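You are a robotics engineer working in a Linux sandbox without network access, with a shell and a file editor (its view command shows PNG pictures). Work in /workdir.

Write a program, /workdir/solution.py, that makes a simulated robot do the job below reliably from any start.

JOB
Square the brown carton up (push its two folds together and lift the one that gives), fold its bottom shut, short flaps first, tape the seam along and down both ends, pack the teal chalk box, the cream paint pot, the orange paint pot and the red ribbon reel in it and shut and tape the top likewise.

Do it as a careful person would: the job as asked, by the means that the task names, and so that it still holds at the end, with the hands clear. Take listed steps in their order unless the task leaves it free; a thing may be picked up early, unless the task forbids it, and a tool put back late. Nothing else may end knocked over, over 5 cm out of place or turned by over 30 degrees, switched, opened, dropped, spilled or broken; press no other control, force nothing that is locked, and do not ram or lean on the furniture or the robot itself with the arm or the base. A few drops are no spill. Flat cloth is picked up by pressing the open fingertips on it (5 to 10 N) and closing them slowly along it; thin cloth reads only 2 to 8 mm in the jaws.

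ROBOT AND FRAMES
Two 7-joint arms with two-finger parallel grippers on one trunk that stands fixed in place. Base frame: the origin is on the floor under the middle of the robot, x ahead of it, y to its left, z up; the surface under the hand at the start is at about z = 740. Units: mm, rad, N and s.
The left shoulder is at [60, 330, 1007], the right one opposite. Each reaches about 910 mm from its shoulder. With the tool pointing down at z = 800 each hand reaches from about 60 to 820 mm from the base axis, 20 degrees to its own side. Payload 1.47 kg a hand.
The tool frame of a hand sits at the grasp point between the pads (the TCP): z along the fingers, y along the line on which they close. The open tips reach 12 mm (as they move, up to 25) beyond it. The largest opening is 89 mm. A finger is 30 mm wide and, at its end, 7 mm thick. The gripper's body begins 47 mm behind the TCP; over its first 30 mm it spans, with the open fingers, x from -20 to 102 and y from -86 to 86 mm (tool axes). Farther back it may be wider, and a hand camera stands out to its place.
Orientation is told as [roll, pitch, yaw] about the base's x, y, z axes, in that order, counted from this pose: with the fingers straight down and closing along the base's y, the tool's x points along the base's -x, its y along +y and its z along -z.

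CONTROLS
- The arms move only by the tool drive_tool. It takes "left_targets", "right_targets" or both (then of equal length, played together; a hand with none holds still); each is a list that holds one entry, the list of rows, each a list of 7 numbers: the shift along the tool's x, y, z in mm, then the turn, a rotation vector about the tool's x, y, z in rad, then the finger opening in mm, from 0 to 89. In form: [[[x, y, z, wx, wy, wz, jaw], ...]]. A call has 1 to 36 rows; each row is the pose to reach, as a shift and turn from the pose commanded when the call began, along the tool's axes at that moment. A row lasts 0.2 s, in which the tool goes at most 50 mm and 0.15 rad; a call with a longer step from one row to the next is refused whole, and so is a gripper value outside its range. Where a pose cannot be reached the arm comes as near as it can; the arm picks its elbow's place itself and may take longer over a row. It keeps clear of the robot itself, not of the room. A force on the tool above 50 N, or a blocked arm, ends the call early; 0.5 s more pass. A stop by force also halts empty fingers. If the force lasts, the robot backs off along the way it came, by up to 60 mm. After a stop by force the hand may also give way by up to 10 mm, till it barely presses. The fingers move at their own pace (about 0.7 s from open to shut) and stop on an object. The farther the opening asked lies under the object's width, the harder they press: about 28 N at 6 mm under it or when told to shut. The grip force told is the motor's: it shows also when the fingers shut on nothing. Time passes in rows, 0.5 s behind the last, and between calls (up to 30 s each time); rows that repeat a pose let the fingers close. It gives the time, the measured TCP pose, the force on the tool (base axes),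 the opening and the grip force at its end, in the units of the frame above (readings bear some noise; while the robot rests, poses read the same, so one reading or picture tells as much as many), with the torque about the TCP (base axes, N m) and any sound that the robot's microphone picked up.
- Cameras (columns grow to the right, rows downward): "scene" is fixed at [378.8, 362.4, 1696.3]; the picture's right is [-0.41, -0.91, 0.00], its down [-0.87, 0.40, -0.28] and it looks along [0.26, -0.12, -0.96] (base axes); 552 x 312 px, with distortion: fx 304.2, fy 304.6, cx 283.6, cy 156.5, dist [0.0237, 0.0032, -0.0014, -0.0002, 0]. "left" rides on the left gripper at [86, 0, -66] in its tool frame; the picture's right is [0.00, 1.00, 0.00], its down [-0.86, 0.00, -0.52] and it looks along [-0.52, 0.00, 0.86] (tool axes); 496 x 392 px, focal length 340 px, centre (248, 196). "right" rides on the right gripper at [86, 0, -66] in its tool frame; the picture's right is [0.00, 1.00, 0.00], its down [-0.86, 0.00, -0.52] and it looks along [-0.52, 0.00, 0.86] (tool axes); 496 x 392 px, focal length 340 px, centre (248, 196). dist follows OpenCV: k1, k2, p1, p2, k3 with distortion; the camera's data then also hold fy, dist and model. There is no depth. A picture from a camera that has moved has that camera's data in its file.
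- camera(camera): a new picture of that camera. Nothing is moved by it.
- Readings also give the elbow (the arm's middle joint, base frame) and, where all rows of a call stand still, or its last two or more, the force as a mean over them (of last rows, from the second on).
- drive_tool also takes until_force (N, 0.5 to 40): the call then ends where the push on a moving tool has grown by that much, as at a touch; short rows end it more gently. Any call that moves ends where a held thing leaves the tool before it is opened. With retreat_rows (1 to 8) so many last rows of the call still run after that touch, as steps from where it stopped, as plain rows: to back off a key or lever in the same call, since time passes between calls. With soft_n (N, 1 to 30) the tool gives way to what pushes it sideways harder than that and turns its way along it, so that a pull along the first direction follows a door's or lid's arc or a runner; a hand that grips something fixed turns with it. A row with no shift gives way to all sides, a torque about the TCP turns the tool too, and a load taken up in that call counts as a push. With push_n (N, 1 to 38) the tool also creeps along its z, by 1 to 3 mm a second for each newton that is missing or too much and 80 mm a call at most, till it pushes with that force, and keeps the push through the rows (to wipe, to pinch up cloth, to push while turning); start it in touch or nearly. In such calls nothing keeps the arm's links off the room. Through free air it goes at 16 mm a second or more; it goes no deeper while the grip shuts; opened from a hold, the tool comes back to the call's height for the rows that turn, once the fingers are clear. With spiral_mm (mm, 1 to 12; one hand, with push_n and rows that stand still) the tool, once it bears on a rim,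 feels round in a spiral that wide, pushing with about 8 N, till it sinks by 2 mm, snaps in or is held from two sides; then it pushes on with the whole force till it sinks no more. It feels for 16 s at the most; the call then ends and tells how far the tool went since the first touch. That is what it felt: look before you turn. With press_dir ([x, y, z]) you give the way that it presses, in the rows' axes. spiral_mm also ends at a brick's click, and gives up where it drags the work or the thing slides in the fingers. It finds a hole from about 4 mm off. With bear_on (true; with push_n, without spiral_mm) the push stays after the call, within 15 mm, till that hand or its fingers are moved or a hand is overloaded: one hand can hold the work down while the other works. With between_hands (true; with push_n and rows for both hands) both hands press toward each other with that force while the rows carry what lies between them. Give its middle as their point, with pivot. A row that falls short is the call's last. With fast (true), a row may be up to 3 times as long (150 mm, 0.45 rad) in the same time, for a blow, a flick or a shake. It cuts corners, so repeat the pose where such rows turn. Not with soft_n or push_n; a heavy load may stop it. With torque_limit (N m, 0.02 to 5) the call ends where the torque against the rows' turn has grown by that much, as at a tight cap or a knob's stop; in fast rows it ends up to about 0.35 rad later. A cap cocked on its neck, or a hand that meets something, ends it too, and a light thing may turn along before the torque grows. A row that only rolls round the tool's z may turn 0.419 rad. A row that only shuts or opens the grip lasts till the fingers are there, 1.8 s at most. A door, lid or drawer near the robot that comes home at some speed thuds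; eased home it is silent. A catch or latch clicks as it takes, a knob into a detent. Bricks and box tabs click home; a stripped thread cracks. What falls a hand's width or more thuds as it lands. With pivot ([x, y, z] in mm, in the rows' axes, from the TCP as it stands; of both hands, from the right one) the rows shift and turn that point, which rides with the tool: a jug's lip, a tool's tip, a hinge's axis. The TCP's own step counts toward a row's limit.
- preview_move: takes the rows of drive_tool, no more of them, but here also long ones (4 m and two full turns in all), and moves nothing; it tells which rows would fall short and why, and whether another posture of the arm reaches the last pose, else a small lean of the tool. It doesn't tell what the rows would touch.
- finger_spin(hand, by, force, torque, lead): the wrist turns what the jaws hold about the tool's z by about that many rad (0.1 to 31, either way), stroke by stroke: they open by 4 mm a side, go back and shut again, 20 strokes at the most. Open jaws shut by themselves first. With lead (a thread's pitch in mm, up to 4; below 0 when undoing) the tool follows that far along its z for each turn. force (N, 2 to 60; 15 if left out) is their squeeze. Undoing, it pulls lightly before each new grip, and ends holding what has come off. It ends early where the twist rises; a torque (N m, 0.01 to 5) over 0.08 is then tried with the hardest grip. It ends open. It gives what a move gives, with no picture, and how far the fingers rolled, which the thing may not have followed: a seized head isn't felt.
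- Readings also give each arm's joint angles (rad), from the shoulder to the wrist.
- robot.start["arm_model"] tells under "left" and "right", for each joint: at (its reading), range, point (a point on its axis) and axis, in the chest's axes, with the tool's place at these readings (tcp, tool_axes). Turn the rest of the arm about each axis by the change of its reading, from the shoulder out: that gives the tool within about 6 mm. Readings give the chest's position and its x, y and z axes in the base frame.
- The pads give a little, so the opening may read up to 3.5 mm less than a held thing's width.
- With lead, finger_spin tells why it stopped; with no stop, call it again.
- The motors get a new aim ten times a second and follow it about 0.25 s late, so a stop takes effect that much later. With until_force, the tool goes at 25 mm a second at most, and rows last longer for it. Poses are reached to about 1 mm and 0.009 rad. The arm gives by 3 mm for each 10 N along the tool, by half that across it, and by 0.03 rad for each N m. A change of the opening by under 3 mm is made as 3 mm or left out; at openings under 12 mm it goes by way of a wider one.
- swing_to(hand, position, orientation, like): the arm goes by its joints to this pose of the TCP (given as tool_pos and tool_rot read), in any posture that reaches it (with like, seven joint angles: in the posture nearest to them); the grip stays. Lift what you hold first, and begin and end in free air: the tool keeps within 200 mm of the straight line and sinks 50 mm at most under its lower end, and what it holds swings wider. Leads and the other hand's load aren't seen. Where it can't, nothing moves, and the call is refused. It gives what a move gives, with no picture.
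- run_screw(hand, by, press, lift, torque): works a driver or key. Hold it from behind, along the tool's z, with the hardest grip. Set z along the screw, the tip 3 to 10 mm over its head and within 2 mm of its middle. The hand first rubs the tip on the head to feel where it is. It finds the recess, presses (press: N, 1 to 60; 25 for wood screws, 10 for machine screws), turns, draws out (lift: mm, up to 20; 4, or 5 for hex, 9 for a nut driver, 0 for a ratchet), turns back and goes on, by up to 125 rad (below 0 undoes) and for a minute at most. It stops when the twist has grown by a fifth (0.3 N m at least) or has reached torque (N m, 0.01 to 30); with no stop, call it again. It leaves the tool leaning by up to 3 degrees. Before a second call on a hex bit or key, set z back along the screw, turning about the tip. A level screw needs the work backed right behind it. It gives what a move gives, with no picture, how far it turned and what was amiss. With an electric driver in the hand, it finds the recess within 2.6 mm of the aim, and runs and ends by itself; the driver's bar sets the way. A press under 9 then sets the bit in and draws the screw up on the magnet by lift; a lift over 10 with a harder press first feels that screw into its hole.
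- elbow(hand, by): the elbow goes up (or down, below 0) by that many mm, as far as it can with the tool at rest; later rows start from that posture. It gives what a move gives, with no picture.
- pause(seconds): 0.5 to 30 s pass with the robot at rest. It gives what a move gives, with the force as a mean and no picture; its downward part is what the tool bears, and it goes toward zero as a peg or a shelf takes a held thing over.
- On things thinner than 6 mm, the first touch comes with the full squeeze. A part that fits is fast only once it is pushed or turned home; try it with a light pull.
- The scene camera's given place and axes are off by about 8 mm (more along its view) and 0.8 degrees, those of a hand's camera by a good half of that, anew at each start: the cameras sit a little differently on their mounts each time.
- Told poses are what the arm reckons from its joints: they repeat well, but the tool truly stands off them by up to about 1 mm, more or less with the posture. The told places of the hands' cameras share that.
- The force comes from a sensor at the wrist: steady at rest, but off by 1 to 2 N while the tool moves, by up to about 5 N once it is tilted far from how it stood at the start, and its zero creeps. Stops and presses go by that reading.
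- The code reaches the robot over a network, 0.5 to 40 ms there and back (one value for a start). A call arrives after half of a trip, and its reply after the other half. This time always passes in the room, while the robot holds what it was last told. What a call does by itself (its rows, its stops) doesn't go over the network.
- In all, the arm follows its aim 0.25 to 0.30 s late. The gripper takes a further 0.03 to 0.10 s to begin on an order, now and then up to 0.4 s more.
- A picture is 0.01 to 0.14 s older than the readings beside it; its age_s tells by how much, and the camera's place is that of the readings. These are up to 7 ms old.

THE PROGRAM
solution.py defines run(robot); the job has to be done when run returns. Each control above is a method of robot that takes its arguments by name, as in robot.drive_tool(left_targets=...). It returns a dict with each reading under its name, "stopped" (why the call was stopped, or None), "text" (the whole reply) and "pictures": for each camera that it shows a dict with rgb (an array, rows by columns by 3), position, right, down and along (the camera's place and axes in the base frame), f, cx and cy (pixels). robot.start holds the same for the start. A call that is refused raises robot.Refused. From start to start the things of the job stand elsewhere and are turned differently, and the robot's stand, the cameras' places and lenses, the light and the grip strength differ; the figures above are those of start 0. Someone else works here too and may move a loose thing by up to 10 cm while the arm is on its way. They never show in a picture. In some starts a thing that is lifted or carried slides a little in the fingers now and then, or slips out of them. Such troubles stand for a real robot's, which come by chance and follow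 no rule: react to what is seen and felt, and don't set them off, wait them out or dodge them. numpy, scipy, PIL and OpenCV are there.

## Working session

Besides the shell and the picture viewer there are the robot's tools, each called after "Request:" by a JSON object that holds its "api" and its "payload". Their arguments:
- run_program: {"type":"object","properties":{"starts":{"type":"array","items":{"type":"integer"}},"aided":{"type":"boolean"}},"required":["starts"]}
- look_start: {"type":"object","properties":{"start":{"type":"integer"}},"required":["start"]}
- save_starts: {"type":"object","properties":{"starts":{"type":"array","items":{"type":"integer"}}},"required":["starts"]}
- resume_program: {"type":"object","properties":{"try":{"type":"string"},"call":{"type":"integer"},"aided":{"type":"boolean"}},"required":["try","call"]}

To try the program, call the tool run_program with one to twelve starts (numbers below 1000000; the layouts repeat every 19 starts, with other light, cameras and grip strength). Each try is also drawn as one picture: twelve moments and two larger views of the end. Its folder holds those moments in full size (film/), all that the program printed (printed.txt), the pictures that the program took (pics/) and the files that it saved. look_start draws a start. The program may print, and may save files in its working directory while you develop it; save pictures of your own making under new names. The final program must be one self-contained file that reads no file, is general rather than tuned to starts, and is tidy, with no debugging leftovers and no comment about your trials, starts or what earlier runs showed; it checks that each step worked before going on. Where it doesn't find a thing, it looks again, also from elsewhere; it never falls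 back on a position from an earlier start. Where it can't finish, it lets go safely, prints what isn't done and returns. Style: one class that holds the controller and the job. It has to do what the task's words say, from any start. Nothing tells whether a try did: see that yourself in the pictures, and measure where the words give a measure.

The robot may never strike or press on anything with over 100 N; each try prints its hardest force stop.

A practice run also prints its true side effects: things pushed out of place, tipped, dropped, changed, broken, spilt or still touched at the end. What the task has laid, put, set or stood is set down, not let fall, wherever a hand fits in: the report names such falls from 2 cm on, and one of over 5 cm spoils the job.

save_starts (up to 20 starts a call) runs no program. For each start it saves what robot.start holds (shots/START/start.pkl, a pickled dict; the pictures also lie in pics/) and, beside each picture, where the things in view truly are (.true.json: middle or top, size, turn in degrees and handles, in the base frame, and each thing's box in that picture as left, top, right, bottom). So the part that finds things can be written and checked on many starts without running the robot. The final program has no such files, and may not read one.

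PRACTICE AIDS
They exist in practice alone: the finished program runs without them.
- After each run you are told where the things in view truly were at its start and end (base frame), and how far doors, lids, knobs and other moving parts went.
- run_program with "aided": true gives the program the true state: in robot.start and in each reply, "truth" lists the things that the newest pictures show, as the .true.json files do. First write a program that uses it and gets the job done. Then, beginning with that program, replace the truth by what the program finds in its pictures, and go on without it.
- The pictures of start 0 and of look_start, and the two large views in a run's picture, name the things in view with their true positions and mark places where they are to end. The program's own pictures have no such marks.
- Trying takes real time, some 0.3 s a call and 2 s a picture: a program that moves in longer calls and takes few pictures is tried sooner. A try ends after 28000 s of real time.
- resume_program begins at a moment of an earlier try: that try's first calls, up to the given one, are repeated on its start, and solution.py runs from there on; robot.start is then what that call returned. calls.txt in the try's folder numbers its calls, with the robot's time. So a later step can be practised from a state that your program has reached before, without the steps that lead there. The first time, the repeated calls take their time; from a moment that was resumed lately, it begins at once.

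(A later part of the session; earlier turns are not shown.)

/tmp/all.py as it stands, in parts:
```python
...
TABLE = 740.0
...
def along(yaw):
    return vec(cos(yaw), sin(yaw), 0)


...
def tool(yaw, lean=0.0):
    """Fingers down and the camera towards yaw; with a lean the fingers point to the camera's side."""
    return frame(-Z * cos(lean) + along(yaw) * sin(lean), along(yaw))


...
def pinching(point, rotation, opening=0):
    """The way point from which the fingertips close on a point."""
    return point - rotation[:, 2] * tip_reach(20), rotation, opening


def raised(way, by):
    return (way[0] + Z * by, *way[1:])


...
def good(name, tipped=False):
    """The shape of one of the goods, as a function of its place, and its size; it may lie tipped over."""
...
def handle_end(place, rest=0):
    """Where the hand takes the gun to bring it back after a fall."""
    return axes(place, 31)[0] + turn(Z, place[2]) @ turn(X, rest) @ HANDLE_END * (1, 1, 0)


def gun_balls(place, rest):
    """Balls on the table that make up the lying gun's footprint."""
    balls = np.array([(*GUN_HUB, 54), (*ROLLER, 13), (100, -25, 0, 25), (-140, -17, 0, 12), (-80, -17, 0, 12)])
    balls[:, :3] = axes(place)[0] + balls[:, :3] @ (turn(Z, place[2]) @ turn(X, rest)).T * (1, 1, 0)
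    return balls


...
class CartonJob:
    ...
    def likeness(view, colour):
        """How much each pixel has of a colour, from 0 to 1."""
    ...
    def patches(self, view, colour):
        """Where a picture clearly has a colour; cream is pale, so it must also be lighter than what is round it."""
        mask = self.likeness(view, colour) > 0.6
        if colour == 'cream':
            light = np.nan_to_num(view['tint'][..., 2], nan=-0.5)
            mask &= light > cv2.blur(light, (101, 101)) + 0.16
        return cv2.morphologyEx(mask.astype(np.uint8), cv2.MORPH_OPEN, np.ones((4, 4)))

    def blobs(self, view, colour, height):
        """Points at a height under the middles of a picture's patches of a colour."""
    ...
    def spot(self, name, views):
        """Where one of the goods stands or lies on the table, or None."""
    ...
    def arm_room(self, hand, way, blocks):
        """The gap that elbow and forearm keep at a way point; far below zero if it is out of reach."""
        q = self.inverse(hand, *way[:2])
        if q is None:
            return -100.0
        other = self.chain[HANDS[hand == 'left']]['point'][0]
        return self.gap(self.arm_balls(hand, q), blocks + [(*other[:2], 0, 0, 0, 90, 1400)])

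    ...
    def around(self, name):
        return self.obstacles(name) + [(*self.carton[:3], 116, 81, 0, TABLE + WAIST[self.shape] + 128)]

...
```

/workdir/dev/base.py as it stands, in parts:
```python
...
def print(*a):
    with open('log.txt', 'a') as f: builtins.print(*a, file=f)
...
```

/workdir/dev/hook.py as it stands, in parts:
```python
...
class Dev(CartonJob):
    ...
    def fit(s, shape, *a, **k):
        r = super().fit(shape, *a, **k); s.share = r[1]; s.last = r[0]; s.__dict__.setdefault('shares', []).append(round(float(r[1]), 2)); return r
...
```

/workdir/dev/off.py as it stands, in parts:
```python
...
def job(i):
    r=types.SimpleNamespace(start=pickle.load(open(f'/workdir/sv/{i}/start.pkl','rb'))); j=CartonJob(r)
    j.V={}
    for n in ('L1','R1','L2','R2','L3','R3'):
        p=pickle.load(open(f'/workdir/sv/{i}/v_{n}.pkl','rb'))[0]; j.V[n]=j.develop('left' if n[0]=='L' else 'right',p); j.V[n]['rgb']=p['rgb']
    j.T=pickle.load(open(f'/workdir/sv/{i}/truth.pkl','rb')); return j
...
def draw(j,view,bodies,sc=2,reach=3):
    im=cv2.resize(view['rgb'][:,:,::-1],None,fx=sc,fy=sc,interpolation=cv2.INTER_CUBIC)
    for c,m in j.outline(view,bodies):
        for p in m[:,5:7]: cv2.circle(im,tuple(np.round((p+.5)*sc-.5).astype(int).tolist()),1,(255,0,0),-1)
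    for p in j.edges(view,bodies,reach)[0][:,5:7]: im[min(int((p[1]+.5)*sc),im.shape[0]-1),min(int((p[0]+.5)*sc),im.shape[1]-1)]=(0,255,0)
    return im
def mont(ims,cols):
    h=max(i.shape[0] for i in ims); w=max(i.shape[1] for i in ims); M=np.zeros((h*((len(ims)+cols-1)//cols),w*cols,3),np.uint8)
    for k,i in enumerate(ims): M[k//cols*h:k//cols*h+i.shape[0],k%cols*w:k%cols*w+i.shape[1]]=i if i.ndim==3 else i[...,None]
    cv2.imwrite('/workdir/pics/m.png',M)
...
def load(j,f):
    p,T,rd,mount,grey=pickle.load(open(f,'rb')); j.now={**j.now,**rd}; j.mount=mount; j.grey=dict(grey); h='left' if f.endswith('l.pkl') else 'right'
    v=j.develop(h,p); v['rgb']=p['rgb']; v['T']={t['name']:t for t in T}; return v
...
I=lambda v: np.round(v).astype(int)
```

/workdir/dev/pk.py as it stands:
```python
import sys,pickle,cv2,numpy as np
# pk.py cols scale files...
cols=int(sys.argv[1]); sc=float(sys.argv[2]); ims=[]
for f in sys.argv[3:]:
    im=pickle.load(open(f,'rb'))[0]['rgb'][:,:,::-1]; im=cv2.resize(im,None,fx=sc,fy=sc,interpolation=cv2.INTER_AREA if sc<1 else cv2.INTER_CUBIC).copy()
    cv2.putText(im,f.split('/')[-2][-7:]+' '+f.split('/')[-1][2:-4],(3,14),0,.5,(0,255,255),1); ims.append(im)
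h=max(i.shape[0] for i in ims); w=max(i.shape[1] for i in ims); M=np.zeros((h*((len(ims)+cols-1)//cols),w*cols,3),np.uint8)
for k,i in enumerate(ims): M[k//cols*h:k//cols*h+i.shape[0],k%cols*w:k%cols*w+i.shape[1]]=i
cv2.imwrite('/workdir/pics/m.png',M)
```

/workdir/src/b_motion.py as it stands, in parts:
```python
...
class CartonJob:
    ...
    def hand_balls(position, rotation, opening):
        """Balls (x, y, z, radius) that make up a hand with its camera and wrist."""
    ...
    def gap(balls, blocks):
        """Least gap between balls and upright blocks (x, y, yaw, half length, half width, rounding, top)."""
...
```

```bash
cd /workdir; sed -i 's/out.append(l\[:90\])$/out.append(l[:200 if k=="lay_tape" else 90])/' dev/an.py; python3 dev/an.py 090 14 | sed -E 's/lay_tape [.rs ]+/lay_tape /' | cut -c1-170
```

```text
== 090_start48 [1.0,1.0,1.0] [1.0,1.0,1.0] belied<=0.12 share>=0.57
#25 survey [470.8 53.5 -96.8 2. ] 337.0 524.0 (718.0, 14.0, 0) err 1
#57 place_for_carton [477. 60. -14.]
#61 check_carton RAISED Unfinished('the carton has been moved') 0.90 0.13 lW=84
#65 place_for_carton [477. 60. -14.]
#180 lay_tape q1=0.4 Q [ 3 -6 8 25 5 1 22] [ 2 -7 10 26 5 1 23] [ 2 -7 10 26 5 1 23] [ 1 -10 13 26 6 0 25] [ 1 -9 14 27 6 0 25] [ 1 -8 12 27 6 -1 25]
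#193 find tape gun [ 623.3 -224.5 1.4] tap[2 0 0] 0 (([ 621, -224, 769]), 1.0, 0)
#195 find tape gun [ 623.3 -224.4 1.4] tap[2 0 0] 0 (([ 621, -224, 769]), 1.0, 0)
#371 lay_tape q1=0.3 Q [ 3 -3 7 25 8 -1 19] [ 1 -6 13 26 8 -1 22] [ 1 -6 13 26 8 -1 22] [ 0 -11 16 26 9 -1 24] [ 0 -10 17 26 9 -1 24] [-1 -8 17 26 9 -3 24]
#384 find tape gun [ 625.7 -225.8 1.4] tap[2 0 0] 0 (([ 624, -226, 769]), 1.0, 0)
#386 find tape gun [ 625.7 -226.1 1.4] tap[2 0 0] 0 (([ 624, -226, 769]), 1.0, 0)
== 090_start49 belied<=0.03 share>=0.61
#27 survey [634.2 75.2 -90.1 2. ] 436.0 524.0 (883.0, 74.0, 0) err 1
#76 place_for_carton [546. 75. -10.]
 #161 STOP tape<attempt stopped in row 9 (right hand): the held thing left the tool; the commanded pose is now the
#161 tape RAISED Slipped('the tape gun slipped out of the hand') 0.04 0.00 C[537 -2 864] y-9 bB=88 fB=87
#168 find tape gun [ 676.5 -111.9 328.6] tap[1 0 0] 180 (([ 675, -112, 767]), -31.0, 176)
#170 find tape gun [ 677.4 -108.5 -30.1] tap[1 2 1] 180 (([ 676, -110, 767]), -31.0, 175)
#182 find tape gun [ 620.6 -187.9 329.4] tap[ 1 0 -1] 180 (([ 620, -188, 767]), -30.0, 176
#184 find tape gun [ 620.6 -188.1 329.3] tap[ 1 0 -1] 180 (([ 620, -188, 767]), -30.0, 176
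#193 find tape gun [ 654.5 -242.6 229.8] tap[ 0 -1 0] 180 (([ 655, -242, 767]), -130.0, 17
#195 find tape gun [ 654.5 -242.8 229.8] tap[ 0 -1 0] 180 (([ 655, -242, 767]), -130.0, 17
#204 find tape gun [ 601.8 -289.7 179.9] tap[-1 0 0] 180 (([ 603, -290, 767]), 180.0, 175)
#206 find tape gun [ 602.3 -290.5 179.8] tap[-2 0 0] 180 (([ 604, -291, 767]), 180.0, 175)
#218 find tape gun [ 574.5 -202.9 179.2] tap[-1 0 0] 180 (([ 576, -203, 767]), 179.0, 176)
#220 find tape gun [ 574.5 -203. 179.2] tap[-2 0 0] 180 (([ 576, -203, 767]), 179.0, 176)
PRINTED Stopped: the tape gun couldn't be brought back. Not done: taping the bottom, turning it over, packing, shutting the top, taping the top.
== 090_start50 [1.0,1.0,1.0] [1.0,1.0,1.0] belied<=0.09 share>=0.66
#25 survey [ 482.7 11.4 -103.3 2. ] 287.0 476.0 (725.0, -4.0, 4) err 2
#57 place_for_carton [470. 60. -14.]
#175 lay_tape q1=0.7 Q [ 7 -2 1 22 5 4 21] [ 3 -7 9 26 2 1 26] [ 3 -7 9 26 2 1 26] [ 2 -10 13 26 4 1 27] [ 2 -10 13 27 4 0 27] [ 1 -9 13 27 4 0 27]
#189 find tape gun [ 503.3 -321.4 22.2] tap[ 1 -1 0] 0 (([ 502, -320, 769]), 22.0, 0)
#191 find tape gun [ 503.7 -321.5 22.3] tap[ 2 -1 0] 0 (([ 502, -320, 769]), 22.0, 0)
#255 find cream paint pot [420.8 347.9 0.7] cre[1 0 0] (47, 47, 54) (([420, 348, 767]), -4
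#380 lay_tape q1=0.9 Q [ 3 -4 9 26 3 -1 24] [ 2 -6 11 27 4 -1 26] [ 2 -6 11 27 4 -1 26] [ 0 -10 15 27 5 -1 28] [ 0 -10 15 27 5 -1 28] [ 0 -9 16 27 5 -2 28
#394 find tape gun [ 505.5 -324.9 21.8] tap[ 2 -1 0] 0 (([ 504, -324, 769]), 22.0, 0)
#396 find tape gun [ 505.7 -325. 21.8] tap[ 2 -1 0] 0 (([ 504, -324, 769]), 22.0, 0)
== 090_start51 [1.0,1.0,1.0] [1.0,1.0,1.0] belied<=0.06 share>=0.63
#27 survey [399.4 22.5 -93.3 2. ] 237.0 476.0 (675.0, -34.0, 0) err 2
#74 place_for_carton [440. 60. -14.]
#189 lay_tape q1=0.6 Q [ 5 -5 5 25 3 3 24] [ 4 -8 9 25 2 3 27] [ 4 -8 9 25 2 3 27] [ 2 -11 13 26 4 2 27] [ 2 -11 13 26 4 2 27] [ 2 -10 13 26 5 1 27]
#203 find tape gun [ 449.6 -344.4 3.1] tap[0 1 0] 0 (([ 450, -345, 769]), 3.0, 0)
#205 find tape gun [ 449.8 -344.6 3.2] tap[0 0 0] 0 (([ 450, -345, 769]), 3.0, 0)
 #236 STOP carry<turn_over stopped in row 10 (right hand): the held thing left the tool; the commanded pose is now th
#314 find red ribbon reel [724.9 351.8 -0.8] red[2 2 0] (54, 54, 31) (([723, 350, 755]), -
#316 find red ribbon reel [725.3 351.9 -0.4] red[2 2 0] (54, 54, 31) (([723, 350, 755]), -
#414 lay_tape q1=0.7 Q [ 7 -2 2 24 8 1 19] [ 2 -7 12 27 6 0 25] [ 2 -7 12 27 6 0 25] [ 1 -12 16 26 7 0 27] [ 1 -11 16 27 7 0 27] [ 0 -10 16 27 7 -1 27]
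#428 find tape gun [ 450.1 -344.6 2.4] tap[ 0 0 -1] 0 (([ 450, -345, 769]), 3.0, 0)
#430 find tape gun [ 450.2 -344.5 2.4] tap[ 0 1 -1] 0 (([ 450, -345, 769]), 3.0, 0)
== 090_start52 [1.0,1.0,1.0] [1.0,1.0,1.0] belied<=0.12 share>=0.55
#26 survey [436.3 6.9 -57.8 2. ] 236.0 474.0 (677.0, -66.0, -2) err 1
#77 place_for_carton [440. 75. -14.]
#198 lay_tape q1=0.9 Q [ 4 -7 9 26 2 1 27] [ 4 -7 9 26 2 1 27] [ 4 -7 9 26 2 1 27] [ 2 -10 13 26 5 0 27] [ 2 -10 13 26 5 0 27] [ 1 -9 14 26 5 0 27]
#213 find tape gun [ 484. -296.2 30.1] tap[1 0 0] 0 (([ 483, -296, 769]), 30.0, 0)
#215 find tape gun [ 483.9 -296.2 30.1] tap[1 0 0] 0 (([ 483, -296, 769]), 30.0, 0)
#275 find cream paint pot [395.7 429.5 1.5] cre[-1 -1 0] (47, 47, 54) (([397, 430, 767]), 
#407 lay_tape q1=0.6 Q [ 4 -3 8 26 6 -1 22] [ 1 -7 13 26 7 -1 24] [ 1 -7 13 26 7 -1 24] [ 0 -11 16 26 7 0 27] [ 0 -11 16 26 7 -1 27] [ 0 -9 17 26 7 -2 27]
#421 find tape gun [ 483.6 -297.4 29.8] tap[2 0 0] 0 (([ 482, -297, 769]), 30.0, 0)
#423 find tape gun [ 483.8 -297.6 29.8] tap[ 2 -1 0] 0 (([ 482, -297, 769]), 30.0, 0)
#426 fc upright_carton [442.3 75.5 -14.8 89.4 90. 92.8] [0.55, 0.37, 0.55, 0.37] C[423 1 790] y166
== 090_start53 [1.0,1.0,1.0] [1.0,1.0,1.0] belied<=0.08 share>=0.67
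#29 survey [ 531.9 101.5 -109.5 2. ] 288.0 524.0 (759.0, 74.0, 0) err 3
#76 place_for_carton [515. 45. -14.]
#194 lay_tape q1=0.6 Q [ 3 -6 8 26 4 0 23] [ 3 -6 8 26 4 0 23] [ 3 -6 8 26 4 0 23] [ 1 -8 13 27 4 -2 25] [ 1 -8 12 27 4 -2 25] [ 1 -7 13 27 4 -2 25]
#207 find tape gun [ 600.5 -235.3 5.3] tap[ 1 -2 0] 0 (([ 599, -233, 769]), 5.0, 0)
#209 find tape gun [ 600.2 -235.2 5.3] tap[ 1 -2 0] 0 (([ 599, -233, 769]), 5.0, 0)
#274 find cream paint pot [389.7 456.5 2. ] cre[ 0 -2 0] (47, 47, 54) (([390, 458, 767]), 
 #358 STOP hold_flaps<tape stopped in row 13 (left hand): the held thing left the tool; the commanded pose is now the
#395 lay_tape q1=1.6 Q [14 -2 -2 25 13 -4 13] [15 -1 0 25 13 -6 14] [15 -1 0 25 13 -6 14] [ 15 2 1 26 11 -10 16] [ 15 2 1 26 11 -10 17] [14 1 1 26 10 -8 18]
 #401 SHORT put_gun_back<tape right row 15 (row 15: joint 6 at its end (1 is at the shoulder); short by 4.0 mm and 0.035 rad)
 #402 SHORT put_gun_back<tape right row 2 (row 2: joint 1, 6 at its end (1 is at the shoulder); short by 6.0 mm and 0.035 rad)
 #409 UNWIND right [ 25 -6 -20 19 22 -8 -23] [ 1 -5 0 21 0 15 2]
#411 find tape gun [ 602.5 -236.6 5.1] tap[ 2 -2 0] 0 (([ 601, -235, 769]), 5.0, 0)
#413 find tape gun [ 602.2 -236.7 5.1] tap[ 1 -2 0] 0 (([ 601, -235, 769]), 5.0, 0)
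== 090_start54 [1.0,1.0,1.0] [1.0,1.0,1.0] belied<=0.09 share>=0.51
#25 survey [484.7 73.6 -89.9 2. ] 287.0 526.0 (731.0, 76.0, 0) err 3
#55 place_for_carton [485. 60. -14.]
#173 lay_tape q1=0.8 Q [ 4 -6 8 26 1 1 27] [ 4 -6 8 26 1 1 27] [ 4 -6 8 26 1 1 27] [ 1 -9 13 27 3 0 27] [ 1 -9 12 27 3 0 27] [ 1 -8 13 27 3 -1 27]
 #179 STOP put_gun_back<tape stopped in row 27 (right hand): the held thing left the tool; the commanded pose is now th
 #179 put_gun_back S l[ 400 260 1100] F[ 0. 0.5 -0.2] w89 r[ 556 -237 1014] F[ 0.2 -0.3 -0.1] w0 thud C[468 -11 864] y-14
#179 put_gun_back RAISED Slipped('the tape gun slipped out of the hand') 1.00 0.01 C[468 -11 864] y-14
#191 find tape gun [ 544.3 -100.7 332.6] tap[-1 -3 0] 180 (([545, -98, 767]), -27.0, 176)
#193 find tape gun [545.7 -99.2 333.4] tap[ 1 -1 0] 180 (([545, -98, 767]), -27.0, 176)
#205 find tape gun [ 487.5 -172.1 332.5] tap[ 0 -1 0] 180 (([ 487, -171, 767]), -27.0, 176
#207 find tape gun [ 487.7 -171.2 332.5] tap[ 1 -1 0] 180 (([ 487, -170, 767]), -28.0, 176
#216 find tape gun [ 432.9 -239.9 233.1] tap[ 0 -3 0] 180 (([ 433, -237, 767]), -127.0, 17
#218 find tape gun [ 433. -239.8 233.1] tap[ 0 -3 0] 180 (([ 433, -237, 767]), -127.0, 176
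#227 find tape gun [ 454. -286.4 180. ] tap[-1 -2 0] 180 (([ 455, -284, 767]), 180.0, 176)
#229 find tape gun [ 453.8 -286.6 180. ] tap[-1 -3 0] 180 (([ 455, -284, 767]), 180.0, 176
== 090_start55 [1.0,1.0,1.0] [1.0,1.0,1.0] belied<=0.06 share>=0.61
 #5 SWING left [-3 -1 5 18 0 14 18] [ 1 -1 2 18 0 14 18] [-1 -1 3 18 0 14 18]
#29 survey [619.4 22. -91.5 2. ] 385.0 474.0 (871.0, 54.0, -2) err 1
#78 place_for_carton [510. 45. -14.]
#197 lay_tape q1=0.5 Q [ 3 -6 8 26 5 0 23] [ 3 -6 8 26 5 0 23] [ 3 -6 8 26 5 0 23] [ 1 -8 13 27 5 -2 25] [ 1 -8 13 27 5 -2 25] [ 1 -6 12 27 5 -2 24]
#210 find tape gun [ 620.9 -274. 16.8] tap[1 0 0] 0 (([ 620, -274, 769]), 17.0, 0)
#212 find tape gun [ 620.6 -274. 16.7] tap[1 0 0] 0 (([ 620, -274, 769]), 17.0, 0)
#387 lay_tape q1=0.7 Q [ 3 -3 8 26 9 -2 18] [ 1 -4 12 26 10 -3 19] [ 1 -4 12 26 10 -3 19] [-2 -7 17 26 10 -4 21] [-3 -7 18 26 10 -5 22] [-3 -4 17 27 9 -5 2
#400 find tape gun [ 621.1 -274.6 16.5] tap[0 0 0] 0 (([ 621, -275, 769]), 17.0, 0)
#402 find tape gun [ 621.1 -274.5 16.5] tap[0 0 0] 0 (([ 621, -275, 769]), 17.0, 0)
== 090_start56 [1.0,1.0,1.0] [1.0,1.0,1.0] belied<=0.09 share>=0.53
#27 survey [515.2 112.9 -84.9 2. ] 287.0 574.0 (740.0, 64.0, -2) err 2
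#73 place_for_carton [440. 120. -10.]
#78 carry RAISED Unfinished("the hands didn't get to the carton") 0.87 0.07 lW=84
#82 place_for_carton [440. 120. -10.]
#146 fc standing_tube [435.1 124.8 -9.4 92.7 86. 43.8] [0.54, 0.38, 0.49, 0.38] C[427 42 864] y-9 bB=40 fB=48 lB=88 lW=92 rB=88
 #155 STOP take_gun<tape stopped in row 12 (right hand): the held thing left the tool; the commanded pose is now th
#155 take_gun RAISED Slipped('the tape gun slipped out of the hand') 0.01 0.29 C[427 42 864] y-9 bB=40 fB=48 lB=88 lW=92 rB=88
#158 fc standing_tube [436.6 122.5 -11.2 92.2 83.4 44.1] [0.53, 0.38, 0.35, 0.5, 0.51, 0.53, 0.38, 0.35, 0.5, 0.51] C[427 42 864] y-9 bB=40 fB=48 lB=8
#161 find tape gun [ 476.8 -199. 1.7] tap[1 1 0] 0 (([ 476, -200, 769]), 2.0, 0)
#163 find tape gun [ 476.2 -199.5 1.5] tap[ 0 1 -1] 0 (([ 476, -200, 769]), 2.0, 0)
#171 find tape gun [ 488.1 -158.2 5.3] tap[1 1 0] 0 (([ 487, -159, 769]), 5.0, 0)
#173 find tape gun [ 488.1 -158.1 5.3] tap[1 1 0] 0 (([ 487, -159, 769]), 5.0, 0)
#223 lay_tape q1=0.8 Q [ 8 -2 1 22 3 3 23] [ 2 -6 10 25 1 2 28] [ 2 -6 10 25 1 2 28] [ 1 -11 14 25 5 2 27] [ 1 -10 14 25 5 1 27] [ 1 -9 14 25 5 1 27]
#236 find tape gun [ 489.3 -157.6 4.5] tap[0 1 0] 0 (([ 489, -159, 769]), 5.0, 0)
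```

```bash
cd /workdir && sed -n '30,110p' runs/090_start49/log.txt | sed -E 's/ [a-z][BTW]=[-0-9]+//g; s/array//; s/ +/ /g' | cut -c1-150
```

```text
 #161 STOP tape<attempt stopped in row 9 (right hand): the held thing left the tool; the commanded pose is now the
#161 tape RAISED Slipped('the tape gun slipped out of the hand') 0.04 0.00 C[537 -2 864] y-9 t90
#162 let_go
#165 find_carton standing_tube [549.3 73.7 -9.6 90.2 90. 97.9] [0.65, 0.37, 0.34, 0.66, 0.71, 0.65, 0.37, 0.34, 0.66, 0.71] C[536 -2 864] y-9 t90
#168 find tape gun [ 676.5 -111.9 328.6] tap[1 0 0] 180 (([ 675, -112, 767]), -31.0, 176)
#170 find tape gun [ 677.4 -108.5 -30.1] tap[1 2 1] 180 (([ 676, -110, 767]), -31.0, 175)
#180 slide 180 (([ 620, -188, 767]), -30.0, 176) C[536 -1 864] y-9 t
#182 find tape gun [ 620.6 -187.9 329.4] tap[ 1 0 -1] 180 (([ 620, -188, 767]), -30.0, 176)
#184 find tape gun [ 620.6 -188.1 329.3] tap[ 1 0 -1] 180 (([ 620, -188, 767]), -30.0, 176)
#189 drag_gun 180 (([ 653, -243, 769]), -130.0, 180) C[544 3 864] y-6 t
#193 find tape gun [ 654.5 -242.6 229.8] tap[ 0 -1 0] 180 (([ 655, -242, 767]), -130.0, 176)
#195 find tape gun [ 654.5 -242.8 229.8] tap[ 0 -1 0] 180 (([ 655, -242, 767]), -130.0, 176)
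#200 drag_gun 180 (([ 600, -286, 769]), 180.0, 180) C[544 3 864] y-6 t
#204 find tape gun [ 601.8 -289.7 179.9] tap[-1 0 0] 180 (([ 603, -290, 767]), 180.0, 175)
#206 find tape gun [ 602.3 -290.5 179.8] tap[-2 0 0] 180 (([ 604, -291, 767]), 180.0, 175)
#216 slide 180 (([ 576, -203, 767]), 179.0, 176) C[544 3 864] y-6 t
#218 find tape gun [ 574.5 -202.9 179.2] tap[-1 0 0] 180 (([ 576, -203, 767]), 179.0, 176)
#220 find tape gun [ 574.5 -203. 179.2] tap[-2 0 0] 180 (([ 576, -203, 767]), 179.0, 176)
#225 drag_gun 180 (([ 602, -285, 769]), 180.0, 180) C[544 3 864] y-6 t
#229 find tape gun [ 602.2 -286.5 -180. ] tap[-2 -1 0] 180 (([ 604, -286, 767]), 180.0, 176)
#231 find tape gun [ 602.3 -286.9 180. ] tap[-2 -1 0] 180 (([ 604, -286, 767]), 180.0, 176)
#240 slide 180 (([ 572, -196, 767]), 180.0, 176) C[544 3 864] y-6 t
#242 find tape gun [ 570.5 -196.3 179.5] tap[-1 0 0] 180 (([ 572, -196, 767]), 180.0, 176)
#244 find tape gun [ 570.9 -196.3 179.6] tap[-1 0 0] 180 (([ 572, -196, 767]), 180.0, 176)
#249 drag_gun 180 (([ 602, -285, 769]), 180.0, 179) C[544 3 864] y-6 t
#253 find tape gun [ 602.5 -287.3 -179.9] tap[-2 0 0] 180 (([ 604, -287, 767]), -180.0, 176)
#255 find tape gun [ 602.5 -287.1 180.1] tap[-1 0 0] 180 (([ 604, -287, 767]), -180.0, 176)
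#263 slide 180 (([ 572, -198, 767]), 180.0, 176) C[544 3 864] y-6 t
#265 find tape gun [ 570.5 -198.6 179.8] tap[-2 -1 0] 180 (([ 572, -198, 767]), 180.0, 176)
#267 find tape gun [ 570.7 -198.4 179.7] tap[-1 0 0] 180 (([ 572, -198, 767]), 180.0, 176)
#272 drag_gun 180 (([ 602, -286, 770]), 180.0, 179) C[544 3 864] y-6 t
#276 find tape gun [ 603.1 -288. 180.2] tap[-2 -1 0] 180 (([ 605, -287, 767]), -180.0, 176)
#278 find tape gun [ 602.9 -287.9 180.2] tap[-2 -1 0] 180 (([ 605, -287, 767]), -180.0, 176)
#286 slide 180 (([ 572, -201, 767]), 178.0, 176) C[544 3 864] y-6 t
#288 find tape gun [ 570.6 -201.6 177.9] tap[-1 -1 0] 180 (([ 572, -201, 767]), 178.0, 176)
#290 find tape gun [ 570.5 -201.4 177.9] tap[-1 0 0] 180 (([ 572, -201, 767]), 178.0, 176)
#295 drag_gun 180 (([ 602, -286, 769]), 180.0, 180) C[544 3 864] y-6 t
#299 find tape gun [ 602.2 -287.9 179.9] tap[-2 -1 0] 180 (([ 604, -287, 767]), 180.0, 176)
#301 find tape gun [ 602.6 -288. 179.9] tap[-1 -1 0] 180 (([ 604, -287, 767]), 180.0, 176)
#311 slide 180 (([ 574, -199, 767]), 179.0, 176) C[544 3 864] y-6 t
#311 fetch_gun RAISED Unfinished("the tape gun couldn't be brought back") 0.06 0.03 C[544 3 864] y-6 t90
#311 let_go
#314 find_carton standing_tube [553.5 78.5 -6.3 90.2 90. 100. ] [0.7, 0.38, 0.36, 0.66, 0.7, 0.7, 0.38, 0.36, 0.66, 0.7] C[544 3 864] y-6 t90
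#317 find tape gun [ 572.3 -199.1 179.2] tap[-2 0 0] 180 (([ 574, -199, 767]), 179.0, 176)
#319 find tape gun [ 572.1 -199.1 179.2] tap[-2 0 0] 180 (([ 574, -199, 767]), 179.0, 176)
#324 drag_gun 180 (([ 602, -286, 769]), 180.0, 180) C[544 3 864] y-6 t
#328 find tape gun [ 602.1 -287.7 180.1] tap[-2 -1 0] 180 (([ 604, -287, 767]), -180.0, 176)
#330 find tape gun [ 601.9 -287.7 180. ] tap[-2 -1 0] 180 (([ 604, -287, 767]), -180.0, 176)
#340 slide 180 (([ 574, -197, 767]), 180.0, 176) C[544 3 864] y-6 t
#342 find tape gun [ 572. -198. 179.7] tap[-2 -1 0] 180 (([ 574, -197, 767]), 180.0, 176)
#344 find tape gun [ 572.1 -198.1 179.7] tap[-2 -1 0] 180 (([ 574, -197, 767]), 180.0, 176)
#349 drag_gun 180 (([ 602, -286, 769]), 180.0, 180) C[544 3 864] y-6 t
#353 find tape gun [ 602.3 -287.6 180. ] tap[-2 -1 0] 180 (([ 604, -287, 767]), 180.0, 176)
#355 find tape gun [ 602.6 -287.3 179.9] tap[-1 0 0] 180 (([ 604, -287, 767]), 180.0, 176)
#364 slide 180 (([ 573, -199, 767]), 179.0, 176) C[544 3 864] y-6 t
#366 find tape gun [ 571.6 -199.1 178.7] tap[-1 0 0] 180 (([ 573, -199, 767]), 179.0, 176)
#368 find tape gun [ 571.7 -199.3 178.7] tap[-1 0 0] 180 (([ 573, -199, 767]), 179.0, 176)
#373 drag_gun 180 (([ 601, -286, 769]), 180.0, 180) C[544 3 864] y-6 t
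#377 find tape gun [ 602.2 -292.1 180. ] tap[-2 -1 0] 180 (([ 604, -291, 767]), 180.0, 175)
#379 find tape gun [ 602.2 -292.3 -180.2] tap[-2 -2 0] 180 (([ 604, -290, 767]), 180.0, 176)
#387 slide 180 (([ 578, -204, 767]), 177.0, 176) C[544 3 864] y-6 t
#389 find tape gun [ 575.8 -204.1 177.1] tap[-2 0 0] 180 (([ 578, -204, 767]), 177.0, 176)
#391 find tape gun [ 576. -204.2 177.1] tap[-2 0 0] 180 (([ 578, -204, 767]), 177.0, 176)
#396 drag_gun 180 (([ 601, -285, 769]), 180.0, 180) C[544 3 864] y-6 t
#400 find tape gun [ 603.1 -288.6 -180.4] tap[-1 0 0] 180 (([ 604, -289, 767]), 180.0, 176)
#402 find tape gun [ 603.3 -289.2 179.5] tap[-2 1 -1] 180 (([ 605, -290, 767]), 180.0, 176)
#411 slide 180 (([ 575, -203, 767]), 178.0, 176) C[544 3 864] y-6 t
#413 find tape gun [ 573.2 -203.7 177.6] tap[-2 -1 0] 180 (([ 575, -203, 767]), 178.0, 176)
#415 find tape gun [ 573.1 -203.6 177.6] tap[-2 -1 0] 180 (([ 575, -203, 767]), 178.0, 176)
#420 drag_gun 180 (([ 602, -285, 769]), 180.0, 180) C[544 3 864] y-6 t
#424 find tape gun [ 601.7 -286.5 179.9] tap[-2 0 0] 180 (([ 604, -286, 767]), 180.0, 176)
#426 find tape gun [ 602.1 -286.5 179.9] tap[-2 -1 0] 180 (([ 604, -286, 767]), 180.0, 176)
#434 slide 180 (([ 572, -197, 767]), 179.0, 176) C[544 3 864] y-6 t
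#436 find tape gun [ 570.3 -197.4 179.3] tap[-2 0 0] 180 (([ 572, -197, 767]), 179.0, 176)
#438 find tape gun [ 570.6 -197.2 179.2] tap[-1 0 0] 180 (([ 572, -197, 767]), 179.0, 176)
#443 drag_gun 180 (([ 602, -286, 769]), 180.0, 179) C[544 3 864] y-6 t
#447 find tape gun [ 602.5 -288.3 180.1] tap[-2 0 0] 180 (([ 604, -288, 767]), -180.0, 176)
#449 find tape gun [ 602.1 -288.2 180. ] tap[-2 0 0] 180 (([ 604, -288, 767]), -180.0, 176)
#458 slide 180 (([ 575, -198, 767]), 179.0, 176) C[544 3 864] y-6 t
#458 fetch_gun RAISED Unfinished("the tape gun couldn't be brought back") 0.06 0.03 C[544 3 864] y-6 t90
#458 let_go
```

```bash
cd /workdir && grep -E "find_carton|hold_flaps|fold_flaps|carry|lay_tape|RAISED" runs/090_start56/log.txt | sed -E 's/array//; s/ +/ /g; s/\[0\.[0-9]+,[^]]*\]//' | cut -c1-170 | head -40; grep -E "^ *#(2[2-9][0-9]|3[0-9][0-9]|4[0-9][0-9]) " runs/090_start54/log.txt | grep -vE "find tape|check_carton" | sed -E 's/ [a-z][BTW]=[-0-9]+//g; s/array//; s/ +/ /g' | cut -c1-150 | head -40
cat > dev/t35.py <<'E'
from off import *
j=job(49%19); st=pickle.load(open('/workdir/runs/090_start49/s_206.pkl','rb')); st['shape']=globals()[st['shape']]; j.__dict__.update(st)
place=j.places['tape gun']; end=handle_end(place,180); print(place,end,j.leaflet)
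roll = (*gun_balls(place, 180)[0, :2], 0, 0, 0, 60, TABLE + 60); blocks=j.around('tape gun')+[roll]
for lean in (-42,-33,-24,-15):
    R=tool(place[2]+180,lean); way=pinching(end+along(place[2])*15-Z*10,R,50)
    for w in (way,raised(way,60)):
        print(lean,I(w[0]),[round(j.gap(j.hand_balls(*w),[b])) for b in blocks],round(j.arm_room('right',w,blocks)))
E
cd dev; python3 t35.py
```

```text
#45 find_carton lying_tube [520.9 143.3 -89.2 2.1] [0.98] C[519 216 742] y-89 t0 lW=2
#73 find_carton lying_tube [519. 68. -90.1 82.6]  lW=84
#78 carry RAISED Unfinished("the hands didn't get to the carton") 0.87 0.07 lW=84
#82 find_carton lying_tube [519.4 68.2 -90.1 82.8]  lW=84
#93 carry True [-1 0 0 19 4 16 15] [ 4 4 -1 15 7 18 20] swings 6
#96 find_carton standing_tube [440. 121.9 -90.7 89.1 0.3 0.8] [0.83] C[363 120 864] y-90 t90 lW=90
#107 carry True [ -1 -11 1 28 6 13 24] [ 5 9 0 5 4 19 11] swings 6
#110 find_carton standing_tube [439.3 122.1 -34.3 90.6 1. 1.1] [0.74] C[395 57 864] y-34 t90 lW=89
#121 carry True [ 0 -2 0 21 4 13 12] [ 7 -1 -2 20 5 11 21] swings 6
#124 find_carton standing_tube [441. 121.8 -10.7 88.9 0.6 1.6] [0.82] C[427 44 864] y-10 t90 lW=89
#143 fold_flaps C[427 42 864] y-9 t90 bB=40 fB=48 fT=2 lB=88 lW=92 rB=88
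#146 find_carton standing_tube [435.1 124.8 -9.4 92.7 86. 43.8]  C[427 42 864] y-9 t90 bB=40 fB=48 fT=2 lB=88 lW=92 rB=88
#155 take_gun RAISED Slipped('the tape gun slipped out of the hand') 0.01 0.29 C[427 42 864] y-9 t90 bB=40 fB=48 fT=2 lB=88 lW=92 rB=88
#158 find_carton standing_tube [436.6 122.5 -11.2 92.2 83.4 44.1]  C[427 42 864] y-9 t90 bB=40 fB=48 fT=2 lB=88 lW=92 rB=88
#176 find_carton standing_tube [436.4 122.4 -11. 92.1 84.8 44. ]  C[427 42 864] y-9 t90 bB=40 fB=48 fT=2 lB=88 lW=92 rB=88
#193 hold_flaps C[428 42 864] y-9 t90 bB=90 fB=90 fT=2 lB=90 lW=92 rB=90
 #223 lay_tape<tap l[478 161 937] F[ 1.5 0. 10.5] w0 r[ 209 166 1040] F[-6.1 -0.5 -4.5] w22 snap C[431 42 864] y-8 t90 bB=90 fB=90 fT=1 lB=90 lW=92 rB=90
#223 lay_tape .r .r r ..r r .r rr r r .......r .r r ..s q1=0.8 Q [ 8 -2 1 22 3 3 23] [ 2 -6 10 25 1 2 28] [ 2 -6 10 25 1 2 28] [ 1 -11 14 25 5 2 27] [ 1 -10 14 25 5 1 27]
#241 find_carton standing_tube [436.9 120.9 -9.7 91.7 90. 90.6]  C[429 42 864] y-8 t90 bB=90 fB=90 fT=1 lB=90 lW=92 rB=90
#255 carry True [ 2 2 -3 18 4 17 14] [ 1 1 3 20 9 14 20] swings 6
#258 find_carton carton_on_end [439.9 121.9 -10.7 92. ]  C[428 44 853] y-99 t92 bB=90 fB=90 lB=90 lW=92
#271 carry True [ 1 2 -1 19 4 15 14] [ 2 3 2 19 7 14 20] swings 7
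#274 find_carton upright_carton [440.3 121.8 -9.1 87.4 1.1 2.8] [0.86] C[426 44 790] y171 t90 bB=90 fB=90 lW=92
#348 find_carton upright_carton [440.3 123.8 -9.6 87.2 1. 2.4] [0.82] C[425 46 790] y171 t90 bB=90 fB=90 lW=92
#368 fold_flaps C[425 46 790] y171 t90 bB=90 bT=39 fB=90 fT=47 lT=88 lW=92 rB=90 rT=88
#371 find_carton upright_carton [438.5 124.7 -9.4 88. 86. 42.8]  C[425 46 790] y171 t90 bB=90 bT=39 fB=90 fT=47 lB=90 lT=88 lW=92 rT=88
#391 hold_flaps C[425 46 790] y171 t90 bB=90 bT=90 fB=90 fT=90 lB=90 lT=90 rB=90 rT=90
 #423 lay_tape<tap l[478 164 863] F[-0.8 0.3 10.8] w0 r[223 161 975] F[-5.4 0.5 -4. ] w22 snap C[428 45 790] y171 t90 bB=90 bT=90 fB=90 fT=90 lB=90 lT=90 lW=92 rB=90 rT=9
#423 lay_tape .r ..r r ..r r .rr rr r r ........r r .r .r s q1=0.6 Q [ 3 -2 8 25 4 -1 22] [ 1 -6 13 26 5 -1 25] [ 1 -6 13 26 5 -1 25] [ 0 -10 16 26 6 -1 27] [ -1 -10 17 2
#441 find_carton upright_carton [442.6 122.6 -9.9 87. 90. 93.4]  C[428 45 790] y171 t90 bB=90 bT=90 fB=90 fT=90 lB=90 lT=90 lW=92 rT=90
#223 drag_gun 180 (([ 453, -283, 769]), 180.0, 180) C[469 -10 864] y-13 
#241 flip_gun 180 (([ 508, -285, 775]), 0.0, 3) C[469 -10 864] y-13 
#252 drag_gun 0 (([ 520, -248, 774]), 10.0, 2) C[469 -10 864] y-13 
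#258 fetch_gun 0 (([ 518, -250, 769]), 10.0, 0) C[469 -10 864] y-13 
#261 find_carton standing_tube [487.2 63.5 -14.3 89.6 90. 103.2] [0.7, 0.47, 0.41, 0.55, 0.69, 0.7, 0.02, 0.41, 0.55, 0.69] C[469 -10 864] y-13 t90
#261 shut OK
#264 find_carton standing_tube [487.1 63.6 -14.5 89.8 90. 91.4] [0.66, 0.55, 0.66, 0.55] C[469 -10 864] y-13 t90
#267 is_taped [1.0, 1.0, 1.0]
#267 tape OK
#278 carry True [ 3 4 -2 15 4 17 14] [-1 2 3 20 8 14 20] swings 9
#281 find_carton carton_on_end [484.7 58.7 -14.5 89.1] [0.66, 0.66] C[467 -15 853] y76 t90
#294 carry True [ 3 4 -2 16 4 16 14] [ 0 3 2 18 6 14 20] swings 10
#297 find_carton upright_carton [485.4 58.9 -14.5 89.9 0.7 3.1] [0.74] C[466 -14 790] y166 t90
#297 turn_over OK
#300 contents {} []
#303 find teal chalk box [564.3 485.7 153.7] tea[-2 -2 0] (88, 50, 24) (([566, 488, 752]), -26.0, 0)
#311 slide 0 (([ 518, -250, 769]), 10.0, 0) C[466 -14 790] y166 
#319 pick teal chalk box 50.2 [-3 2 2 24 0 4 -3]
 #320 SWING left [ 0 0 5 20 1 10 -4] [ 3 0 2 20 1 10 -4] [ 0 0 5 20 1 10 -4]
#326 put_in teal chalk box (([487, 58, 759]), -55.0, 0) C[467 -15 790] y166 t90
 #326 SWING left [ 0 0 5 20 1 10 -4] [ 3 0 2 20 1 10 -4] [ 0 0 5 20 1 10 -4]
 #327 SWING left [ 0 0 5 20 1 10 -4] [ 7 0 -1 20 1 10 -4] [ 0 0 5 20 1 10 -4]
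#332 contents {'tea': (124, 2, -5)} []
#337 find cream paint pot [347.8 388. 0.2] cre[-1 -2 0] (47, 47, 54) (([349, 390, 767]), -175.0, 0)
#341 find cream paint pot [347.7 388. 1.5] cre[-1 -2 0] (47, 47, 54) (([349, 390, 767]), -175.0, 0)
#345 find cream paint pot [347.8 388.7 0.8] cre[-1 -1 0] (47, 47, 54) (([349, 390, 767]), -175.0, 0)
#349 find cream paint pot [348.3 388.8 0.6] cre[-1 -1 0] (47, 47, 54) (([349, 390, 767]), -175.0, 0)
#353 find cream paint pot [349.6 388.1 0.7] cre[ 1 -2 0] (47, 47, 54) (([349, 390, 767]), -175.0, 0)
#357 find cream paint pot [349.8 388.1 0.7] cre[ 1 -2 0] (47, 47, 54) (([349, 390, 767]), -175.0, 0)
#361 find cream paint pot [349.8 388. 0.9] cre[ 1 -2 0] (47, 47, 54) (([349, 390, 767]), -175.0, 0)
#365 find cream paint pot [349.8 388. -0.1] cre[ 1 -2 0] (47, 47, 54) (([349, 390, 767]), -175.0, 0)
#365 pick RAISED Unfinished("the cream paint pot couldn't be picked up") 0.25 0.06 C[467 -15 790] y166 t90
#365 let_go
#368 find_carton upright_carton [485.4 58.6 -14.5 89.6 1. 3.2] [0.78, 0.78, 0.65, 0.4, 0.43] C[467 -15 790] y166 t90
#373 contents {'tea': (114, 2, -4)} []
#378 find cream paint pot [347.9 388.3 -0.9] cre[-1 -2 0] (47, 47, 54) (([349, 390, 767]), -175.0, 0)
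#382 find cream paint pot [349.8 387.8 0.5] cre[ 1 -2 0] (47, 47, 54) (([349, 390, 767]), -175.0, 0)
#386 find cream paint pot [348.4 388.8 0.2] cre[-1 -1 0] (47, 47, 54) (([349, 390, 767]), -175.0, 0)
#390 find cream paint pot [350. 388.1 0.4] cre[ 1 -2 0] (47, 47, 54) (([349, 390, 767]), -175.0, 0)
#394 find cream paint pot [347.2 387.7 -0.2] cre[-2 -2 0] (47, 47, 54) (([349, 390, 767]), -175.0, 0)
[ 602.3 -290.5  179.8] [ 722.2 -308.   771. ] (883.0, 74.0, 0)
-42 [ 724 -308  780] [768, 38, 535, 130, 127, 117, 108, 113, 664, 524, 481, 622, 233, 74] -100
-42 [ 724 -308  840] [768, 53, 536, 138, 135, 137, 125, 115, 672, 530, 488, 629, 233, 80] -100
-33 [ 721 -308  782] [768, 38, 538, 132, 137, 135, 125, 129, 662, 524, 483, 623, 229, 72] -100
-33 [ 721 -308  842] [768, 58, 540, 147, 137, 145, 146, 136, 670, 531, 490, 631, 229, 78] -100
-24 [ 717 -308  784] [768, 38, 542, 137, 140, 149, 152, 153, 660, 524, 484, 625, 225, 70] -100
-24 [ 717 -308  844] [768, 62, 545, 158, 144, 149, 159, 165, 668, 531, 492, 633, 225, 76] -100
-15 [ 714 -308  785] [767, 39, 547, 145, 144, 154, 166, 179, 657, 524, 486, 627, 221, 68] 169
-15 [ 714 -308  845] [767, 65, 550, 171, 153, 154, 166, 179, 666, 532, 494, 635, 221, 75] -100
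```

View /workdir/runs/090_start56/film.png

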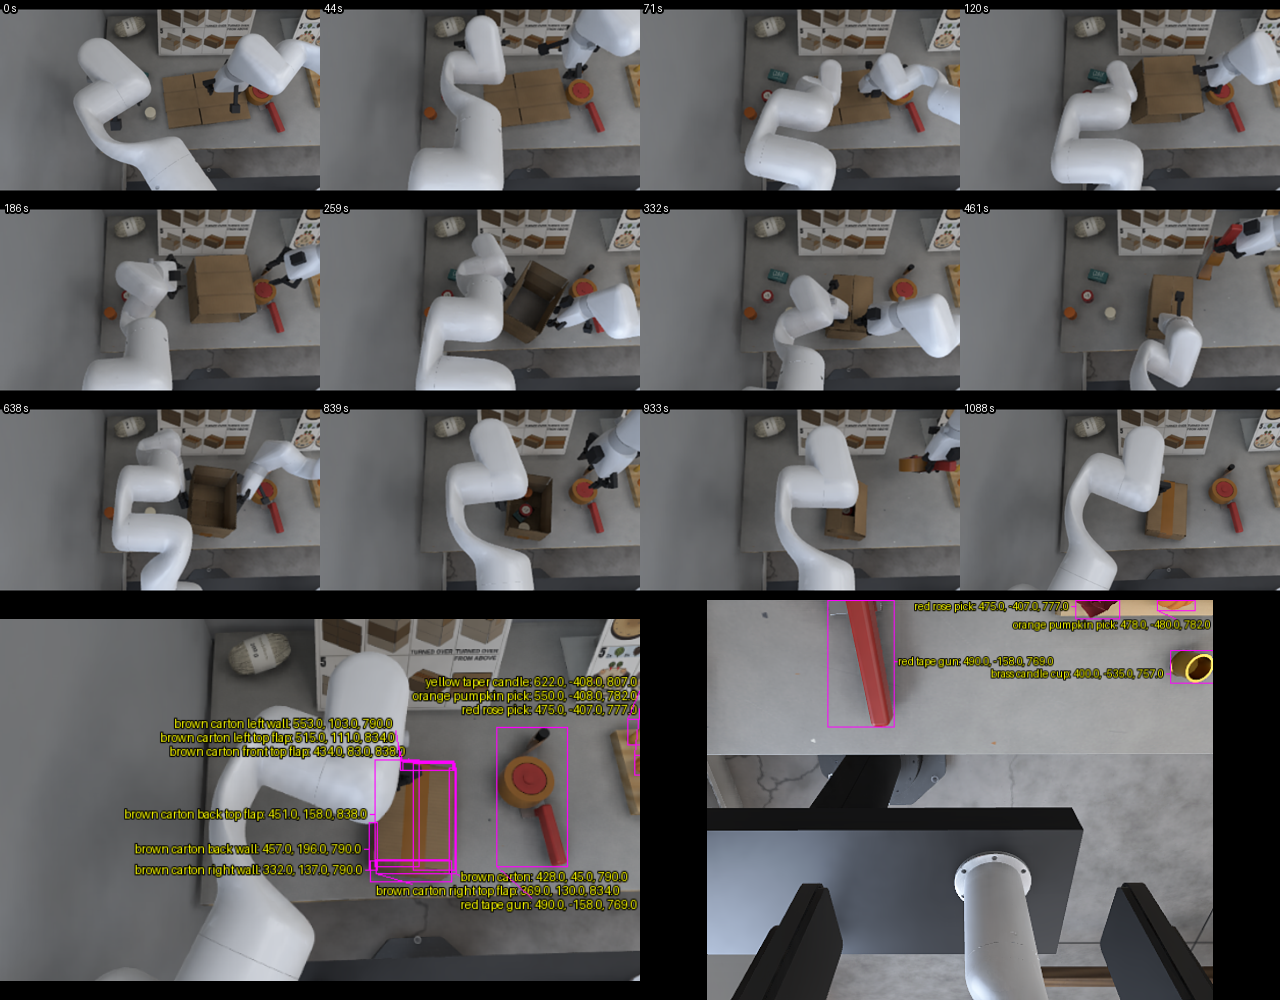

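```bash
cd /workdir && grep -E "^ *#(39[4-9]|[4-7][0-9][0-9]) " runs/090_start54/log.txt | grep -vE "find tape|check_carton|find cream" | sed -E 's/ [a-z][BTW]=[-0-9]+//g; s/array//; s/ +/ /g' | cut -c1-120 | head -22; ls runs/090_start54/v_3[345]*; python3 dev/pk.py 3 1 runs/090_start54/v_335l.pkl runs/090_start54/v_337l.pkl runs/090_start54/v_339l.pkl
```

```text
#406 pick RAISED Unfinished("the cream paint pot couldn't be picked up") 0.28 0.45 C[467 -15 790] y166 t90
#406 let_go
#409 find_carton upright_carton [485.5 59.1 -14.4 89.7 0.8 3.1] [0.69, 0.69, 0.61, 0.37, 0.41, 0.69, 0.69, 0.61, 0.37, 0
#414 contents {'tea': (124, 1, -5)} []
#447 pick RAISED Unfinished("the cream paint pot couldn't be picked up") 0.14 0.45 C[467 -15 790] y166 t90
#447 let_go
#450 find_carton upright_carton [485.6 59. -14.4 89.7 0.7 3.2] [0.68, 0.68, 0.63, 0.37, 0.4, 0.68, 0.68, 0.63, 0.37, 0.4
#453 contents {'tea': (113, 1, -4)} []
#485 pick RAISED Unfinished("the cream paint pot couldn't be picked up") 0.25 0.45 C[467 -15 790] y166 t90
#485 let_go
#490 find_carton upright_carton [485.7 58.7 -14.4 89.8 0.7 3.1] [0.72, 0.71, 0.64, 0.36, 0.38] C[467 -15 790] y166 t90
#493 contents {'tea': (121, 0, -5)} []
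#526 pick RAISED Unfinished("the cream paint pot couldn't be picked up") 0.25 0.44 C[467 -15 790] y166 t90
#526 let_go
#530 find_carton upright_carton [485.8 58.9 -14.4 89.8 0.8 3.3] [0.72, 0.72, 0.66, 0.39, 0.42] C[467 -15 790] y166 t90
#533 contents {'tea': (123, -1, -5)} []
#555 pick cream paint pot 45.6 [ 0 -1 -2 26 -1 10 -1]
#561 put_in cream paint pot (([408, 78, 774]), 175.0, 0) C[467 -15 790] y166 t90
#563 contents {'tea': (124, 1, -6), 'cre': (131, -84, -5)} []
#569 pick orange paint pot 46.0 [ 0 9 -1 11 -2 14 -7]
#576 put_in orange paint pot (([565, 38, 774]), 173.0, 0) C[466 -16 790] y166 t90
#580 contents {'tea': (127, 0, -6), 'cre': (127, -85, -6), 'ora': (145, 82, -3)} []
runs/090_start54/v_332l.pkl
runs/090_start54/v_334l.pkl
runs/090_start54/v_337l.pkl
runs/090_start54/v_339l.pkl
runs/090_start54/v_341l.pkl
runs/090_start54/v_343l.pkl
runs/090_start54/v_345l.pkl
runs/090_start54/v_347l.pkl
runs/090_start54/v_349l.pkl
runs/090_start54/v_351l.pkl
runs/090_start54/v_353l.pkl
runs/090_start54/v_355l.pkl
runs/090_start54/v_357l.pkl
runs/090_start54/v_359l.pklTraceback (most recent call last):
  File "/workdir/dev/pk.py", line 5, in <module>
    im=pickle.load(open(f,'rb'))[0]['rgb'][:,:,::-1]; im=cv2.resize(im,None,fx=sc,fy=sc,interpolation=cv2.INTER_AREA if sc<1 else cv2.INTER_CUBIC).copy()
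                   ~~~~^^^^^^^^
FileNotFoundError: [Errno 2] No such file or directory: 'runs/090_start54/v_335l.pkl'
```

View /workdir/pics/m.png

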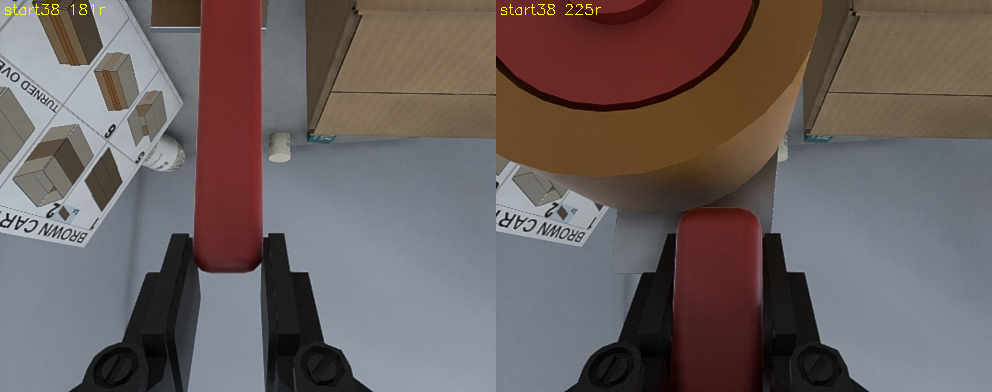

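```bash
cd /workdir/dev && cat > t36.py <<'E'
from off import *
j=job(54%19); r='/workdir/runs/090_start54/'; st=pickle.load(open(r+'s_337.pkl','rb')); st['shape']=globals()[st['shape']]; j.__dict__.update(st)
ims=[]; name='cream paint pot'
for f in ('v_334l','v_337l','v_339l'):
    V=load(j,r+f+'.pkl'); print(f,j.spot(name,[V]),list(j.blobs(V,'cream',38)))
    shape,size=good(name); pl,sh=j.fit(shape,(349,390,0),(20,20,20),[V],(8,5,3)); print('  fit',pl,sh)
    ims+= [draw(j,V,shape(pl),1), (j.likeness(V,'cream')*127+j.patches(V,'cream')*127).astype(np.uint8)]
mont(ims[::2]+ims[1::2],3)
E
python3 t36.py
```

```text
v_334l None []
  fit [348.1 388.7 -12.6] 0.6901408450704225
v_337l [347.8 388.    0.2] [array([343.8, 390.4, 778. ])]
  fit [347.9 388.1   0.8] 0.68
v_339l None []
  fit [348.  388.8 -12.1] 0.6956521739130435
```

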